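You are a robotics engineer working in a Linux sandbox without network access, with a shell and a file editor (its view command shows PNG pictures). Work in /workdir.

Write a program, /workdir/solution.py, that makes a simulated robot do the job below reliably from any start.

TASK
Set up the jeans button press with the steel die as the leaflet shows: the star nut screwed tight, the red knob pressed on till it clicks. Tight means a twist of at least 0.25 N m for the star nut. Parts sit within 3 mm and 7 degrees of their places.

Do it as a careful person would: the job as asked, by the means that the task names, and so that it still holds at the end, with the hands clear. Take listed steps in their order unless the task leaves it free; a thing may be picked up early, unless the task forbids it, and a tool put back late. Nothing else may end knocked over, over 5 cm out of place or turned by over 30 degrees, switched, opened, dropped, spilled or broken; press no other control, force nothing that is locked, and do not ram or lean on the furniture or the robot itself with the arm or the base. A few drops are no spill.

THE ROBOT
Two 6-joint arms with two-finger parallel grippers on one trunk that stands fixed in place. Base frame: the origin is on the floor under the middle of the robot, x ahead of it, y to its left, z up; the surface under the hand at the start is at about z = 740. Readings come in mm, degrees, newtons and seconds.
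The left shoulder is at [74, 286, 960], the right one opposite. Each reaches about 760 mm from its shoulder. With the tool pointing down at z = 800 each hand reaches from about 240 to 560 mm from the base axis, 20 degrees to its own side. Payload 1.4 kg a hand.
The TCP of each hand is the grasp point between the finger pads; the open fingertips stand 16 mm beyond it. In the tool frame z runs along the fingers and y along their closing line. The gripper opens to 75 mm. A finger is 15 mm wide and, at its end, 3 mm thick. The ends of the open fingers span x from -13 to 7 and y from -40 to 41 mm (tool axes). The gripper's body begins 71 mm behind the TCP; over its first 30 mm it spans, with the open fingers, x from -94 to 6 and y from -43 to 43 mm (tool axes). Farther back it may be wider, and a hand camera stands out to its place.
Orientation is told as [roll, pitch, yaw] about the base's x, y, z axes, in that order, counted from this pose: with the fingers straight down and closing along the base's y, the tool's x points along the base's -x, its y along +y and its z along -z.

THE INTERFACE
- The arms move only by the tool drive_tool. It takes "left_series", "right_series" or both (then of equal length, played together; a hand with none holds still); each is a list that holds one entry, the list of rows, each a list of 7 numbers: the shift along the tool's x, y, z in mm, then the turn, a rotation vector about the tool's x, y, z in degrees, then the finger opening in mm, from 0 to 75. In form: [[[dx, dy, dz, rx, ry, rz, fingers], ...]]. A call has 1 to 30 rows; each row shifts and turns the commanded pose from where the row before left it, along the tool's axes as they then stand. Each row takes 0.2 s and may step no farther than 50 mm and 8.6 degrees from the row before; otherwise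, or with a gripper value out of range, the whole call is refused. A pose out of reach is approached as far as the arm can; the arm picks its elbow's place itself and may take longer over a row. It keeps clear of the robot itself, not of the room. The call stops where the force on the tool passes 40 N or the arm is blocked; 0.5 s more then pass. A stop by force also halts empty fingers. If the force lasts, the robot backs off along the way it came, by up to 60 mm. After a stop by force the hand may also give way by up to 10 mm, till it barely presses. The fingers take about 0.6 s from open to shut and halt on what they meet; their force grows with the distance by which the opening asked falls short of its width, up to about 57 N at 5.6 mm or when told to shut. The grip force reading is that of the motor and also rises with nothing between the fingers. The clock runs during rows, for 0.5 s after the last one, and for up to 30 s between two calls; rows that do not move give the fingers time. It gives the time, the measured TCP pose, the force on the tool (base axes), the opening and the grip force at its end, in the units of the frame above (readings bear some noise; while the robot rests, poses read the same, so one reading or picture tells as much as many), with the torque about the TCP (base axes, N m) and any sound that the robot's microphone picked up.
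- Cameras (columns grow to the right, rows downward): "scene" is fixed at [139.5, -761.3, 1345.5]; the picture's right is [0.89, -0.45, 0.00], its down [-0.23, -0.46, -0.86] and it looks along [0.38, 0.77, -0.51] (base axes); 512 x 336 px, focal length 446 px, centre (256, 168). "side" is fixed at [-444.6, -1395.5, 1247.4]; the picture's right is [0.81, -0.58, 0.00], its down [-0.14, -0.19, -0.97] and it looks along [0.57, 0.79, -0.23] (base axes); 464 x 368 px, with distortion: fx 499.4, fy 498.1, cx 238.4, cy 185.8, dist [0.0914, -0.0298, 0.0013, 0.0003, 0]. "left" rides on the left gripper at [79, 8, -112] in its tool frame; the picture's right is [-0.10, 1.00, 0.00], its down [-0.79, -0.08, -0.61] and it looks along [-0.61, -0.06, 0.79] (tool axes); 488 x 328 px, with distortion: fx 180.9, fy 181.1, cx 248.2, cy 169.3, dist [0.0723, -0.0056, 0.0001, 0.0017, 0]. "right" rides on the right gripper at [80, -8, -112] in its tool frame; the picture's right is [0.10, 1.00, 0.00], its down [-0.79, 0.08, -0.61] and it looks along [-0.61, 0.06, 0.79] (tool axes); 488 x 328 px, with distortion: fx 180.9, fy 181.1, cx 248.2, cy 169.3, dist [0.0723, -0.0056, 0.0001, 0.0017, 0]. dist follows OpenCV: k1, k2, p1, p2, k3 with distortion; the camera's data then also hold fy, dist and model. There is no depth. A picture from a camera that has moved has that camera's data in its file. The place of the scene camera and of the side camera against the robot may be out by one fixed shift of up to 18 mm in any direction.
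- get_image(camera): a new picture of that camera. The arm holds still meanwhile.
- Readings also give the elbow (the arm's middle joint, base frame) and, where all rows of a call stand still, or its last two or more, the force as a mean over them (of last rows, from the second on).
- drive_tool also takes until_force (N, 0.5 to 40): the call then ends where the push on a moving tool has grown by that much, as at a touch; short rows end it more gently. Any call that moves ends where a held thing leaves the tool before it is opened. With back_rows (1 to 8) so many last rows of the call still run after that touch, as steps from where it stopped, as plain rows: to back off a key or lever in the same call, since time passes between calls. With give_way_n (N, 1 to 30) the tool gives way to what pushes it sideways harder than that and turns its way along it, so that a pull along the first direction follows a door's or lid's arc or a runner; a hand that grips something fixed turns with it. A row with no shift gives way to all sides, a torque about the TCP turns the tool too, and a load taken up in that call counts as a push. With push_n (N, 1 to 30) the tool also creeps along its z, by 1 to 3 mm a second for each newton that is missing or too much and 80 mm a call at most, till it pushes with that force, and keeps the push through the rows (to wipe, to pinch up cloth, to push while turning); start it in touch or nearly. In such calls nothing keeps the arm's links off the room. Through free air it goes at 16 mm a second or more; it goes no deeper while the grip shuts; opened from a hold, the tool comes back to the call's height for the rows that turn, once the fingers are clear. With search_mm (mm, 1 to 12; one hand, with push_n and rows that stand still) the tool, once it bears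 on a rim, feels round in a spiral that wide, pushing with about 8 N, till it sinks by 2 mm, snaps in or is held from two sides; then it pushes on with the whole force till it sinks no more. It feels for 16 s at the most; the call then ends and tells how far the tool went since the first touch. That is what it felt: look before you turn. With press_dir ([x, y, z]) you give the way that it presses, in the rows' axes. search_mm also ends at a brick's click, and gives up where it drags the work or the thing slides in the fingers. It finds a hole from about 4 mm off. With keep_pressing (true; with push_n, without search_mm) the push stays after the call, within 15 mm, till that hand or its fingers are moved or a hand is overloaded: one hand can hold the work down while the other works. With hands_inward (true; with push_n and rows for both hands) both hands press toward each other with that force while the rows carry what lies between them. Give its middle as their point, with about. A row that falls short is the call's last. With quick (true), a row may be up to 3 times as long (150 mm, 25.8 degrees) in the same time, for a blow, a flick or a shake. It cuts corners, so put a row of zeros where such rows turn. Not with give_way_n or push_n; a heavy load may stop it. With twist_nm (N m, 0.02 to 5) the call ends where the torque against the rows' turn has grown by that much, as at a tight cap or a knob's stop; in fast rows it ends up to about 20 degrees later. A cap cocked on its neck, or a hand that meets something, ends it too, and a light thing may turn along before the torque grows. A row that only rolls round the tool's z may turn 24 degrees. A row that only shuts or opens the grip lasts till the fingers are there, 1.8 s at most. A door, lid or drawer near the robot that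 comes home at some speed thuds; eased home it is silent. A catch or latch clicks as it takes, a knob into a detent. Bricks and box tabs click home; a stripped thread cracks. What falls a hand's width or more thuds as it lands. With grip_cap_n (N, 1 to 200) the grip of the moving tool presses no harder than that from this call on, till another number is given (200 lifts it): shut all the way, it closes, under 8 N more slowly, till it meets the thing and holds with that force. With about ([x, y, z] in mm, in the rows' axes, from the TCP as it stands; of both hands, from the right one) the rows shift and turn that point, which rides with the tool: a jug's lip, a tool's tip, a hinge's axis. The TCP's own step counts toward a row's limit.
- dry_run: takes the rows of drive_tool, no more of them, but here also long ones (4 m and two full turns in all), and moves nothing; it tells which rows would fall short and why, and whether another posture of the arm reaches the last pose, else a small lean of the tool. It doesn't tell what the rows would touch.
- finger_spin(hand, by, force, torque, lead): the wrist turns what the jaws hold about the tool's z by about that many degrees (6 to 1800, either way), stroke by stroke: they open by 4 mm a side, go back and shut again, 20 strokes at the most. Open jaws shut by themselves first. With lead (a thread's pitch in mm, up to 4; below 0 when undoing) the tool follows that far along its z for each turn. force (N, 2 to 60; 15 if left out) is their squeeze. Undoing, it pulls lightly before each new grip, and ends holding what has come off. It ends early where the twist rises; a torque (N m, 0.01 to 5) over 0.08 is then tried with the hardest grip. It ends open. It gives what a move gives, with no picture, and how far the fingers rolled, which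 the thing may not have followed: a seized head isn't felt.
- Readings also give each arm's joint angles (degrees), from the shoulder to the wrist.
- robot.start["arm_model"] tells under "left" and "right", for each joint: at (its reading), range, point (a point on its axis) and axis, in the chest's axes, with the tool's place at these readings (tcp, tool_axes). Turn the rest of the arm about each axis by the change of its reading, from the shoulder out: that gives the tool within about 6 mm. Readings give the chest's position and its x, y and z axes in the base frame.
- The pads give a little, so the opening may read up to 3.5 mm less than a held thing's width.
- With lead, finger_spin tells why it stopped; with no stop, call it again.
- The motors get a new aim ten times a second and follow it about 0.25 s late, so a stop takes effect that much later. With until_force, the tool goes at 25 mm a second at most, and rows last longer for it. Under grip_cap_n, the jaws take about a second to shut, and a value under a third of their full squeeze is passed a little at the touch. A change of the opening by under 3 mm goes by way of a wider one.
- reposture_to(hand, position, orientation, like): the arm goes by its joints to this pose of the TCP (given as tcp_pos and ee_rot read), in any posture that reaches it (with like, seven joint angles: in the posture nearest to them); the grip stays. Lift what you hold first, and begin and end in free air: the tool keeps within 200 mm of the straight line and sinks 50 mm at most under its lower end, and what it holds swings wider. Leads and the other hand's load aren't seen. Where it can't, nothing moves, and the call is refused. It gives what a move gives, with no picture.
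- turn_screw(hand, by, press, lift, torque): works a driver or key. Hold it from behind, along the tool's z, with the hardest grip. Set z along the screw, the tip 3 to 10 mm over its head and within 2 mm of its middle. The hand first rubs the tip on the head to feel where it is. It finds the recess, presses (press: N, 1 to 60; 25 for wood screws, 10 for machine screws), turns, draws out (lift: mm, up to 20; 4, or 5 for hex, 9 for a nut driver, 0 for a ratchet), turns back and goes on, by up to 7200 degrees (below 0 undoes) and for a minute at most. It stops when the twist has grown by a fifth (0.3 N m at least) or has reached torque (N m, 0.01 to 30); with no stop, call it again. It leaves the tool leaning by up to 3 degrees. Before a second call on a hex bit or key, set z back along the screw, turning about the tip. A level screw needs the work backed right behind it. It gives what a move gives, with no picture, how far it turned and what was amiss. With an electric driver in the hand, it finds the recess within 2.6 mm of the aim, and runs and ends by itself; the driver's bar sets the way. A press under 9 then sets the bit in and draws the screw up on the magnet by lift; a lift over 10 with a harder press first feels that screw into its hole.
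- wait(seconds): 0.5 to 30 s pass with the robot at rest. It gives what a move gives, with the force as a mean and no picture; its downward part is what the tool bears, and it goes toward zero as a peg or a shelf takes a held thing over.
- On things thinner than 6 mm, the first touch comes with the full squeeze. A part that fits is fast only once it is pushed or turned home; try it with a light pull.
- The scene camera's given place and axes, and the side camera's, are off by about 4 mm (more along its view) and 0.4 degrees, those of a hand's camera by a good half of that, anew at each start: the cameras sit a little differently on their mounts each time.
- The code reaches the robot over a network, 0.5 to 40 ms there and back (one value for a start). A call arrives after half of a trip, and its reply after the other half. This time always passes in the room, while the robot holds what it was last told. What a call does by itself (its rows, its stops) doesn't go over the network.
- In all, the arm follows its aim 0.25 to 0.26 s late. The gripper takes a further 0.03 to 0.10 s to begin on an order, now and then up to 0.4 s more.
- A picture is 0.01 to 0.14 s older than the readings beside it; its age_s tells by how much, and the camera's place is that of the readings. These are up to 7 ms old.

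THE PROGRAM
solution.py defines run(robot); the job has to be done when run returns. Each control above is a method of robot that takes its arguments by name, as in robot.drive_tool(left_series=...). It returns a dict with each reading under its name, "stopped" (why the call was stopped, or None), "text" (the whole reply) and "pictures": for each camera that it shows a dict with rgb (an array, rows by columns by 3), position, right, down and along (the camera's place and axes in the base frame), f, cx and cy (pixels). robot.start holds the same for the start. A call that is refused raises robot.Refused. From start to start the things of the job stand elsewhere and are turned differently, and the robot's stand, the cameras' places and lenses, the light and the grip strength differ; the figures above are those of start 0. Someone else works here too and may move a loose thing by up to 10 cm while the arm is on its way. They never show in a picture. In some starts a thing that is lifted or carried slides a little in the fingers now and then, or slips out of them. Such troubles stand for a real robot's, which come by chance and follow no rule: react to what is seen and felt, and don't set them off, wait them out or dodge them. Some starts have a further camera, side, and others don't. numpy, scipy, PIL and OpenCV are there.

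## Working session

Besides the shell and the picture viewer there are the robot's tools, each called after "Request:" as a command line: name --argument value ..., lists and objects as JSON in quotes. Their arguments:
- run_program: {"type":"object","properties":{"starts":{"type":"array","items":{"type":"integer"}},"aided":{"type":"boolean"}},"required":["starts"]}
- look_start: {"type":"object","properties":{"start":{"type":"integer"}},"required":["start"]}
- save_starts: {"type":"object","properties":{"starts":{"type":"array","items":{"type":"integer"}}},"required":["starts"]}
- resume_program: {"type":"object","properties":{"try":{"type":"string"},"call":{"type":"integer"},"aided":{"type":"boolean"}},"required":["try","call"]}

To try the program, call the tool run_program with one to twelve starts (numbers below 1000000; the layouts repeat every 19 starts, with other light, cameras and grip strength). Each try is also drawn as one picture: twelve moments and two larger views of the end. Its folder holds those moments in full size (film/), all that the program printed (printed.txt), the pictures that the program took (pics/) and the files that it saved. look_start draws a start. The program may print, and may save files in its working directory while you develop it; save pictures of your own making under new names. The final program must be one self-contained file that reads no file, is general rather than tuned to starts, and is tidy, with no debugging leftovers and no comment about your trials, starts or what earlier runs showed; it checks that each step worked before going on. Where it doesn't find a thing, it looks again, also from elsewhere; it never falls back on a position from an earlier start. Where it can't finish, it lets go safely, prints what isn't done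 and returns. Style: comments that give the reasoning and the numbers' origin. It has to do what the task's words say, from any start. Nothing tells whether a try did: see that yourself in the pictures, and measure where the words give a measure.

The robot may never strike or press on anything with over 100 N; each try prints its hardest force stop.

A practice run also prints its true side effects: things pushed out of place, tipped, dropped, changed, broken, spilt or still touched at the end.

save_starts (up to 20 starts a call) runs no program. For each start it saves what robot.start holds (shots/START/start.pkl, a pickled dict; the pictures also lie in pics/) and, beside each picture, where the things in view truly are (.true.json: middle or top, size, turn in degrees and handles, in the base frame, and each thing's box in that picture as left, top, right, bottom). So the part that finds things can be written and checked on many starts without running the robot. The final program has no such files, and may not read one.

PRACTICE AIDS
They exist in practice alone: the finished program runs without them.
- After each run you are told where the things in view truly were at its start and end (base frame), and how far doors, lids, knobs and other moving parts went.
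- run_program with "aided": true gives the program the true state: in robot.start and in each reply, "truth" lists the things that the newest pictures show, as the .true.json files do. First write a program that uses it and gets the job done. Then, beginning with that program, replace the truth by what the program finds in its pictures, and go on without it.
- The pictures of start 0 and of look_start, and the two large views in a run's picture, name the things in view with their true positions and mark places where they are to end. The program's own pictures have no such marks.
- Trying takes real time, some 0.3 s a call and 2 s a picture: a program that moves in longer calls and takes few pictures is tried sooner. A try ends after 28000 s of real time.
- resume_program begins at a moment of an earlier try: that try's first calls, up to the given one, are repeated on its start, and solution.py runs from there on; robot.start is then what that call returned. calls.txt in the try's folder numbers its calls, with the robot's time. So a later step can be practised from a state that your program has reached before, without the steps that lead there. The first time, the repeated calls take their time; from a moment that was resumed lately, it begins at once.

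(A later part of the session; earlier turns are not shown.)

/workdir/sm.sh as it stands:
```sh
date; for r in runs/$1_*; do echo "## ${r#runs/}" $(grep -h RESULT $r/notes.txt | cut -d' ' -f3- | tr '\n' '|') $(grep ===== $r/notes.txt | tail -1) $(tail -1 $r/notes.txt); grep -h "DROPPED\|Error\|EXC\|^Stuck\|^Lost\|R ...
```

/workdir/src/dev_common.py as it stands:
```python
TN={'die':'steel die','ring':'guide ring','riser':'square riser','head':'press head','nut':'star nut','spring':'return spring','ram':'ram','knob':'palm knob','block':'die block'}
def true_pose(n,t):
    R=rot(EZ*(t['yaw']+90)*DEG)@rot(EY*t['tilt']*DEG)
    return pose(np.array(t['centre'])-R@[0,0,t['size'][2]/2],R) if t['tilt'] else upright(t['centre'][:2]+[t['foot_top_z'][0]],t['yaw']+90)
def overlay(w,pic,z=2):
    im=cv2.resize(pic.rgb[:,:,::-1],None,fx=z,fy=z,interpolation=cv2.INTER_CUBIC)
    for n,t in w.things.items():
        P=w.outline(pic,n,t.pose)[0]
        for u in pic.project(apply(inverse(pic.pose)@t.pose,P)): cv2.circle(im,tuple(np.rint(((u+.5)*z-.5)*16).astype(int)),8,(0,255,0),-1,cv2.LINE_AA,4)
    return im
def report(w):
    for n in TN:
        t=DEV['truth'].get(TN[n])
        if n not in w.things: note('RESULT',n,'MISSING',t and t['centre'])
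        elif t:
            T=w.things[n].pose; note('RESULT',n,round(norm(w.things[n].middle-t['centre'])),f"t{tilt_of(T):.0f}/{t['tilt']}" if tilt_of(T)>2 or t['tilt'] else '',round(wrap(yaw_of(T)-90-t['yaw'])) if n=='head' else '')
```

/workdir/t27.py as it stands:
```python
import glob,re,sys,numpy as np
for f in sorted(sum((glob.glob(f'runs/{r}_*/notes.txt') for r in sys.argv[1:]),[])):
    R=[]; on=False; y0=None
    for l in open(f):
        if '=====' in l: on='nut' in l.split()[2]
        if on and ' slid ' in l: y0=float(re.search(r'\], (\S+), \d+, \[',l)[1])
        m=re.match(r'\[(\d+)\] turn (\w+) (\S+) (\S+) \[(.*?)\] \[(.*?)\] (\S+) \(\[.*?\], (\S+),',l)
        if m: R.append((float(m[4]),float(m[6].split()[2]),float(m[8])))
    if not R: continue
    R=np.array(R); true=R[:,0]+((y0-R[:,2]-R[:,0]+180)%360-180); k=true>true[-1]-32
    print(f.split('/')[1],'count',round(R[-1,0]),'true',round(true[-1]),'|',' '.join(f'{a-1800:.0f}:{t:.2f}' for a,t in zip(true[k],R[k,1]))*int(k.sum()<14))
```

Request:
run_program --starts '[36,37,42,53,38,47]' --aided true

```text
start 36: the program ran to its end; ended at 754 s after 499 calls; force stops 0; side effects: none; picture: runs/021_start36/film.png
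truly, at the start (base frame, mm): steel die middle [477.0, 98.0, 753.0], turned -59.0 degrees; guide ring middle [334.0, 132.0, 749.0], turned -93.0 degrees; square riser middle [544.0, 297.0, 765.0], turned -60.0 degrees; press head middle [496.0, 190.0, 754.0], turned -169.0 degrees; return spring middle [359.0, 23.0, 754.0], turned 99.0 degrees; ram middle [584.0, -17.0, 783.0], turned -139.0 degrees; star nut middle [308.0, -63.0, 750.0], turned -49.0 degrees; palm knob middle [311.0, -181.0, 756.0], turned 24.0 degrees; eyelet die middle [480.0, -115.0, 771.0], turned -90.0 degrees; die block middle [480.0, -115.0, 755.0], turned -90.0 degrees; yellow t-shirt middle [406.0, -336.0, 761.0], its own corners (two of the hem, then the upper outer ends) [[339.0, -299.0, 742.0], [456.0, -421.0, 742.0], [464.0, -389.0, 780.0], [356.0, -232.0, 741.0]], the middle of its top edge [503.0, -355.0, 744.0], 24% lying open
truly, at the end (base frame, mm): steel die middle [465.0, 30.0, 761.0], turned -141.0 degrees; guide ring middle [466.0, 30.0, 769.0], turned -153.0 degrees; square riser middle [541.0, 30.0, 785.0], turned -90.0 degrees; press head middle [503.0, 30.0, 824.0], turned -90.0 degrees; return spring middle [466.0, 30.0, 847.0], turned 113.0 degrees; ram middle [465.0, 30.0, 840.0], turned -166.0 degrees; star nut middle [541.0, 30.0, 848.0], turned -45.0 degrees; palm knob middle [465.0, 30.0, 890.0], turned 49.0 degrees; yellow t-shirt middle [406.0, -336.0, 761.0], its own corners (two of the hem, then the upper outer ends) [[339.0, -299.0, 742.0], [456.0, -421.0, 742.0], [464.0, -389.0, 780.0], [356.0, -232.0, 741.0]], the middle of its top edge [503.0, -355.0, 744.0], 24% lying open; eyelet die middle [480.0, -115.0, 771.0], turned -90.0 degrees; die block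 middle [480.0, -115.0, 755.0], turned -90.0 degrees
The press is set up.

start 37: the program ran to its end; ended at 835 s after 566 calls; force stops 0; side effects: none; picture: runs/021_start37/film.png
truly, at the start (base frame, mm): steel die middle [595.0, -148.0, 753.0], turned 101.0 degrees; guide ring middle [582.0, 54.0, 749.0], turned 137.0 degrees; square riser middle [500.0, 184.0, 765.0], turned -99.0 degrees; press head middle [363.0, 140.0, 754.0], turned -18.0 degrees; return spring middle [462.0, 118.0, 754.0], turned 68.0 degrees; ram middle [530.0, -239.0, 783.0], turned -95.0 degrees; star nut middle [574.0, 153.0, 750.0], turned -129.0 degrees; palm knob middle [319.0, -173.0, 756.0], turned -33.0 degrees; eyelet die middle [480.0, -165.0, 771.0], turned -90.0 degrees; die block middle [480.0, -165.0, 755.0], turned -90.0 degrees; yellow t-shirt middle [406.0, -387.0, 761.0], its own corners (two of the hem, then the upper outer ends) [[339.0, -349.0, 742.0], [456.0, -472.0, 742.0], [464.0, -439.0, 780.0], [356.0, -282.0, 741.0]], the middle of its top edge [503.0, -406.0, 744.0], 24% lying open
truly, at the end (base frame, mm): steel die middle [465.0, -20.0, 761.0], turned 98.0 degrees; guide ring middle [465.0, -20.0, 769.0], turned 131.0 degrees; square riser middle [541.0, -20.0, 785.0], turned -90.0 degrees; press head middle [503.0, -20.0, 824.0], turned -90.0 degrees; return spring middle [466.0, -20.0, 847.0], turned 60.0 degrees; ram middle [465.0, -20.0, 840.0], turned -69.0 degrees; star nut middle [541.0, -20.0, 848.0], turned -160.0 degrees; palm knob middle [465.0, -20.0, 890.0], turned -24.0 degrees; yellow t-shirt middle [406.0, -387.0, 761.0], its own corners (two of the hem, then the upper outer ends) [[339.0, -349.0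, 742.0], [456.0, -472.0, 742.0], [464.0, -439.0, 780.0], [356.0, -282.0, 741.0]], the middle of its top edge [503.0, -406.0, 744.0], 24% lying open; eyelet die middle [480.0, -165.0, 771.0], turned -90.0 degrees; die block middle [480.0, -165.0, 755.0], turned -90.0 degrees
Trying again: the die does not show in its place.
Trying again: the riser does not show in its place.
The press is set up.

start 42: the program ran to its end; ended at 782 s after 514 calls; force stops 0; side effects: none; picture: runs/021_start42/film.png
truly, at the start (base frame, mm): steel die middle [511.0, 288.0, 753.0], turned 134.0 degrees; guide ring middle [278.0, 128.0, 749.0], turned -97.0 degrees; square riser middle [311.0, 455.0, 765.0], turned -85.0 degrees; press head middle [217.0, 202.0, 754.0], turned 92.0 degrees; return spring middle [388.0, 433.0, 754.0], turned -177.0 degrees; ram middle [395.0, 187.0, 783.0], turned 48.0 degrees; star nut middle [249.0, 353.0, 750.0], turned 75.0 degrees; palm knob middle [340.0, 87.0, 756.0], turned -175.0 degrees; yellow t-shirt middle [561.0, -57.0, 761.0], its own corners (two of the hem, then the upper outer ends) [[487.0, -78.0, 742.0], [656.0, -82.0, 742.0], [638.0, -53.0, 780.0], [451.0, -18.0, 741.0]], the middle of its top edge [643.0, -1.0, 744.0], 24% lying open; eyelet die middle [456.0, 152.0, 771.0], turned -45.0 degrees; die block middle [456.0, 152.0, 755.0], turned -45.0 degrees; leaflet middle [565.0, 518.0, 873.0], turned -44.0 degrees
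truly, at the end (base frame, mm): steel die middle [343.0, 244.0, 761.0], turned 105.0 degrees; guide ring middle [343.0, 244.0, 769.0], turned -97.0 degrees; square riser middle [397.0, 298.0, 785.0], turned -135.0 degrees; press head middle [370.0, 271.0, 824.0], turned -45.0 degrees; return spring middle [343.0, 243.0, 847.0], turned 150.0 degrees; ram middle [343.0, 244.0, 840.0], turned 51.0 degrees; star nut middle [397.0, 298.0, 848.0], turned -23.0 degrees; palm knob middle [343.0, 244.0, 890.0], turned -149.0 degrees; eyelet die middle [456.0, 152.0, 771.0], turned -45.0 degrees; die block middle [456.0, 152.0, 755.0], turned -45.0 degrees; leaflet middle [565.0, 518.0, 873.0], turned -44.0 degrees; yellow t-shirt middle [561.0, -57.0, 761.0], its own corners (two of the hem, then the upper outer ends) [[487.0, -78.0, 742.0], [656.0, -82.0, 742.0], [638.0, -53.0, 780.0], [451.0, -18.0, 741.0]], the middle of its top edge [643.0, -1.0, 744.0], 24% lying open
Trying again: the die does not show in its place.
The press is set up.

start 53: the program ran to its end; ended at 828 s after 570 calls; force stops 0; side effects: none; picture: runs/021_start53/film.png
truly, at the start (base frame, mm): steel die middle [555.0, 172.0, 753.0], turned -159.0 degrees; guide ring middle [453.0, 284.0, 749.0], turned 16.0 degrees; square riser middle [610.0, 51.0, 765.0], turned -131.0 degrees; press head middle [339.0, -7.0, 754.0], turned 111.0 degrees; return spring middle [551.0, -178.0, 754.0], turned 65.0 degrees; ram middle [416.0, -199.0, 783.0], turned 147.0 degrees; star nut middle [560.0, 239.0, 750.0], turned 139.0 degrees; palm knob middle [402.0, 160.0, 756.0], turned -26.0 degrees; eyelet die middle [480.0, -115.0, 771.0], turned -90.0 degrees; die block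 middle [480.0, -115.0, 755.0], turned -90.0 degrees; yellow t-shirt middle [406.0, -337.0, 761.0], its own corners (two of the hem, then the upper outer ends) [[339.0, -299.0, 742.0], [456.0, -422.0, 742.0], [464.0, -389.0, 780.0], [356.0, -232.0, 741.0]], the middle of its top edge [503.0, -356.0, 744.0], 24% lying open
truly, at the end (base frame, mm): steel die middle [465.0, 30.0, 761.0], turned 133.0 degrees; guide ring middle [465.0, 29.0, 769.0], turned -79.0 degrees; square riser middle [541.0, 30.0, 785.0], turned -89.0 degrees; press head middle [503.0, 30.0, 824.0], turned -90.0 degrees; return spring middle [465.0, 31.0, 847.0], turned 95.0 degrees; ram middle [465.0, 31.0, 840.0], turned 162.0 degrees; star nut middle [541.0, 30.0, 848.0], turned 100.0 degrees; palm knob middle [464.0, 31.0, 890.0], turned -41.0 degrees; yellow t-shirt middle [406.0, -337.0, 761.0], its own corners (two of the hem, then the upper outer ends) [[339.0, -299.0, 742.0], [456.0, -422.0, 742.0], [464.0, -389.0, 780.0], [356.0, -232.0, 741.0]], the middle of its top edge [503.0, -356.0, 744.0], 24% lying open; eyelet die middle [480.0, -115.0, 771.0], turned -90.0 degrees; die block middle [480.0, -115.0, 755.0], turned -90.0 degrees
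Trying again: the ring does not show in its place.
The press is set up.

start 38: the program ran to its end; ended at 830 s after 580 calls; force stops 0; side effects: none; picture: runs/021_start38/film.png
truly, at the start (base frame, mm): steel die middle [489.0, -72.0, 753.0], turned -69.0 degrees; guide ring middle [391.0, -61.0, 749.0], turned -36.0 degrees; square riser middle [575.0, 102.0, 765.0], turned -31.0 degrees; press head middle [358.0, 78.0, 754.0], turned -141.0 degrees; return spring middle [346.0, -170.0, 754.0], turned -78.0 degrees; ram middle [455.0, -171.0, 787.0], turned -143.0 degrees; star nut middle [317.0, -236.0, 750.0], turned -116.0 degrees; palm knob middle [316.0, -66.0, 756.0], turned -134.0 degrees; yellow t-shirt middle [406.0, -387.0, 761.0], its own corners (two of the hem, then the upper outer ends) [[339.0, -349.0, 742.0], [456.0, -472.0, 742.0], [464.0, -439.0, 780.0], [356.0, -282.0, 741.0]], the middle of its top edge [503.0, -406.0, 744.0], 24% lying open; eyelet die middle [506.0, -196.0, 771.0], turned -84.0 degrees; die block middle [506.0, -196.0, 755.0], turned -84.0 degrees
truly, at the end (base frame, mm): steel die middle [465.0, -20.0, 761.0], turned 87.0 degrees; guide ring middle [464.0, -20.0, 769.0], turned 33.0 degrees; square riser middle [541.0, -20.0, 785.0], turned 0.0 degrees; press head middle [503.0, -20.0, 824.0], turned -90.0 degrees; return spring middle [465.0, -20.0, 847.0], turned -65.0 degrees; ram middle [466.0, -20.0, 840.0], turned -131.0 degrees; star nut middle [541.0, -20.0, 848.0], turned -80.0 degrees; palm knob middle [466.0, -20.0, 890.0], turned -139.0 degrees; yellow t-shirt middle [406.0, -387.0, 761.0], its own corners (two of the hem, then the upper outer ends) [[339.0, -349.0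, 742.0], [456.0, -472.0, 742.0], [464.0, -439.0, 780.0], [356.0, -282.0, 741.0]], the middle of its top edge [503.0, -406.0, 744.0], 24% lying open; eyelet die middle [506.0, -197.0, 771.0], turned -84.0 degrees; die block middle [506.0, -197.0, 755.0], turned -84.0 degrees
Trying again: the riser does not show in its place.
The press is set up.

start 47: the program ran to its end; ended at 988 s after 641 calls; force stops 0; side effects: none; picture: runs/021_start47/film.png
truly, at the start (base frame, mm): steel die middle [496.0, -121.0, 753.0], turned -107.0 degrees; guide ring middle [353.0, -84.0, 749.0], turned 15.0 degrees; square riser middle [484.0, 188.0, 765.0], turned 95.0 degrees; press head middle [387.0, 181.0, 754.0], turned -146.0 degrees; return spring middle [461.0, 80.0, 754.0], turned -33.0 degrees; ram middle [592.0, 62.0, 783.0], turned 83.0 degrees; star nut middle [378.0, -2.0, 750.0], turned 13.0 degrees; palm knob middle [286.0, -104.0, 756.0], turned -46.0 degrees; eyelet die middle [480.0, -165.0, 771.0], turned -90.0 degrees; die block middle [480.0, -165.0, 755.0], turned -90.0 degrees; yellow t-shirt middle [406.0, -387.0, 761.0], its own corners (two of the hem, then the upper outer ends) [[339.0, -349.0, 742.0], [456.0, -472.0, 742.0], [464.0, -439.0, 780.0], [356.0, -282.0, 741.0]], the middle of its top edge [503.0, -406.0, 744.0], 24% lying open
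truly, at the end (base frame, mm): steel die middle [465.0, -21.0, 761.0], turned 83.0 degrees; guide ring middle [465.0, -21.0, 769.0], turned 66.0 degrees; square riser middle [541.0, -20.0, 785.0], turned 90.0 degrees; press head middle [503.0, -20.0, 824.0], turned -90.0 degrees; return spring middle [465.0, -21.0, 847.0], turned -40.0 degrees; ram middle [465.0, -20.0, 840.0], turned 65.0 degrees; star nut middle [541.0, -20.0, 848.0], turned -24.0 degrees; palm knob middle [465.0, -20.0, 890.0], turned -61.0 degrees; yellow t-shirt middle [406.0, -387.0, 761.0], its own corners (two of the hem, then the upper outer ends) [[339.0, -349.0, 742.0], [456.0, -472.0, 742.0], [464.0, -439.0, 780.0], [356.0, -282.0, 741.0]], the middle of its top edge [503.0, -406.0, 744.0], 24% lying open; eyelet die middle [480.0, -165.0, 771.0], turned -90.0 degrees; die block middle [480.0, -165.0, 755.0], turned -90.0 degrees
Trying again: the riser does not show in its place.
Trying again: the spring does not show in its place.
The press is set up.
```

```bash
cd /workdir && sh sm.sh 021; python3 t27.py 021
```

```text
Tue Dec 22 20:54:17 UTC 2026
## 021_start36 die 1 |ring 1 |riser 1 |head 2 0|nut 1 |spring 1 |ram 2 |knob 2 |block 7 | [456] ===== knob {} [499] cpu 112 MB 335
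## 021_start37 die 3 |ring 3 |riser 2 |head 3 0|nut 3 |spring 2 |ram 3 |knob 3 |block 8 | [528] ===== knob {} [566] cpu 116 MB 365
[62] EXC Lost('the die does not show in its place') ([587.0, -206.0, 753.0], 100.0, 0, [740.0, 766.0], 0)
[146] EXC Lost('the riser does not show in its place') ([500.0, 184.0, 765.0], -99.0, 0, [740.0, 790.0], 0)
## 021_start38 die 3 |ring 3 |riser 3 |head 2 0|nut 2 |spring 2 |ram 3 |knob 2 |block 8 | [536] ===== knob {} [580] cpu 115 MB 353
[150] EXC Lost('the riser does not show in its place') ([609.0, 19.0, 765.0], -33.0, 0, [740.0, 790.0], 0)
## 021_start42 die 1 |ring 1 |riser 1 |head 1 0|nut 1 |spring 2 |ram 1 |knob 1 |block 7 | [473] ===== knob {} [514] cpu 125 MB 374
[70] EXC Lost('the die does not show in its place') ([559.0, 311.0, 753.0], 135.0, 0, [740.0, 766.0], 0)
## 021_start47 die 3 t180/180 |ring 2 |riser 2 |head 2 0|nut 3 |spring 2 |ram 2 |knob 3 |block 8 | [602] ===== knob {} [641] cpu 154 MB 364
[24] DROPPED picture right {'base': 0.3805764671268194}
[208] EXC Lost('the riser does not show in its place') ([518.0, 133.0, 765.0], 99.0, 0, [740.0, 790.0], 0)
[509] EXC Lost('the spring does not show in its place') ([461.0, 80.0, 754.0], -33.0, 0, [740.0, 768.0], 0)
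## 021_start53 die 5 |ring 4 |riser 4 |head 4 0|nut 4 |spring 4 |ram 4 |knob 3 |block 8 | [530] ===== knob {} [570] cpu 111 MB 343
[93] EXC Lost('the ring does not show in its place') ([492.0, 228.0, 749.0], 17.0, 0, [740.0, 758.0], 0)
021_start36 count 1858 true 1860 | 30:0.09 38:0.19 45:0.28 48:0.36 51:0.41 53:0.49 56:0.62 59:0.73 60:0.81
021_start37 count 1837 true 1855 | 30:0.12 37:0.21 44:0.41 47:0.47 49:0.54 52:0.60 54:0.80 55:0.81
021_start38 count 1876 true 1880 | 56:0.26 59:0.31 61:0.43 63:0.38 66:0.45 69:0.56 71:0.47 74:0.66 75:0.55 78:0.62 80:0.72
021_start42 count 1860 true 1853 | 22:0.09 29:0.15 37:0.21 43:0.31 45:0.43 48:0.45 50:0.55 53:0.68 53:0.76
021_start47 count 1872 true 1869 | 40:0.21 47:0.34 50:0.38 53:0.45 56:0.44 58:0.55 61:0.55 64:0.44 66:0.46 69:-0.10 69:0.64 69:0.72 69:0.80
021_start53 count 1867 true 1865 | 40:0.21 47:0.63 50:0.64 53:0.48 56:0.44 58:0.52 61:0.65 63:0.85 65:0.79
```

```bash
cd /workdir && cat build.py && wc -l src/* && python3 build.py final && wc -l solution.py && grep -n -i -E "dev|note\(|looked|report\(|truth|trial|start [0-9]|open\(|np\.save|imwrite" solution.py
```

```text
import glob,sys,re
src=''.join(open(f).read() for f in sorted(glob.glob('/workdir/src/[0-9]*.py')))
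if 'final' in sys.argv:
    src=''.join(l for l in src.splitlines(True) if not l.rstrip().endswith('#dev')).rstrip()+'\n'
else:
    src+=open('/workdir/src/dev_common.py').read()
    for f in sys.argv[1:]: src+=open(f'/workdir/src/{f}.py').read()
    src+=open('/workdir/src/dev_run.py').read()
open('/workdir/solution.py','w').write(src); compile(src,'solution.py','exec'); print(len(src.splitlines()),'lines')
import dis,builtins
code=compile(src,'solution.py','exec'); G={}; exec(code,G)
def walk(c):
    for i in dis.get_instructions(c):
        if i.opname=='LOAD_GLOBAL' and i.argval not in G and not hasattr(builtins,i.argval): print('UNDEFINED',i.argval,c.co_name)
    for k in c.co_consts:
        if hasattr(k,'co_code'): walk(k)
walk(code)
    24 src/00_head.py
    12 src/05_errors.py
   129 src/10_geom.py
   147 src/20_shape.py
    40 src/22_parts.py
    68 src/24_handling.py
   142 src/25_camera.py
    77 src/30_kin.py
    77 src/40_state.py
   180 src/45_arm.py
   242 src/50_world.py
   212 src/55_find.py
   239 src/60_plan.py
   140 src/70_motion.py
   194 src/75_scout.py
   416 src/80_ops.py
    62 src/90_run.py
    16 src/dev_common.py
    33 src/dev_run.py
    22 src/e1.py
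    31 src/e2.py
    15 src/e3.py
    30 src/e4.py
    57 src/kin0.py
    40 src/x1.py
     2 src/x2.py
     6 src/x3.py
  2653 total
2366 lines
2366 solution.py
134:    """Covariance of a twist from its standard deviations in mm and degrees."""
931:        span, thin, trials = int(min(3.5 * doubt + 1, FRAME - 1)), max(1, len(J) // 70), []
940:            trials.append((scores.max(), J @ bent + outward @ [column - span, row - span]))
941:        twist = likeliest(J.T @ J / 4, J.T @ max(trials, key=lambda trial: trial[0])[1] / 4)
2008:        x, P, trials = belief.x, belief.P, []
2016:            trials.append((share - handicap, share, belief.x, belief.P))
2017:        _, share, belief.x, belief.P = max(trials, key=lambda trial: trial[0])
```

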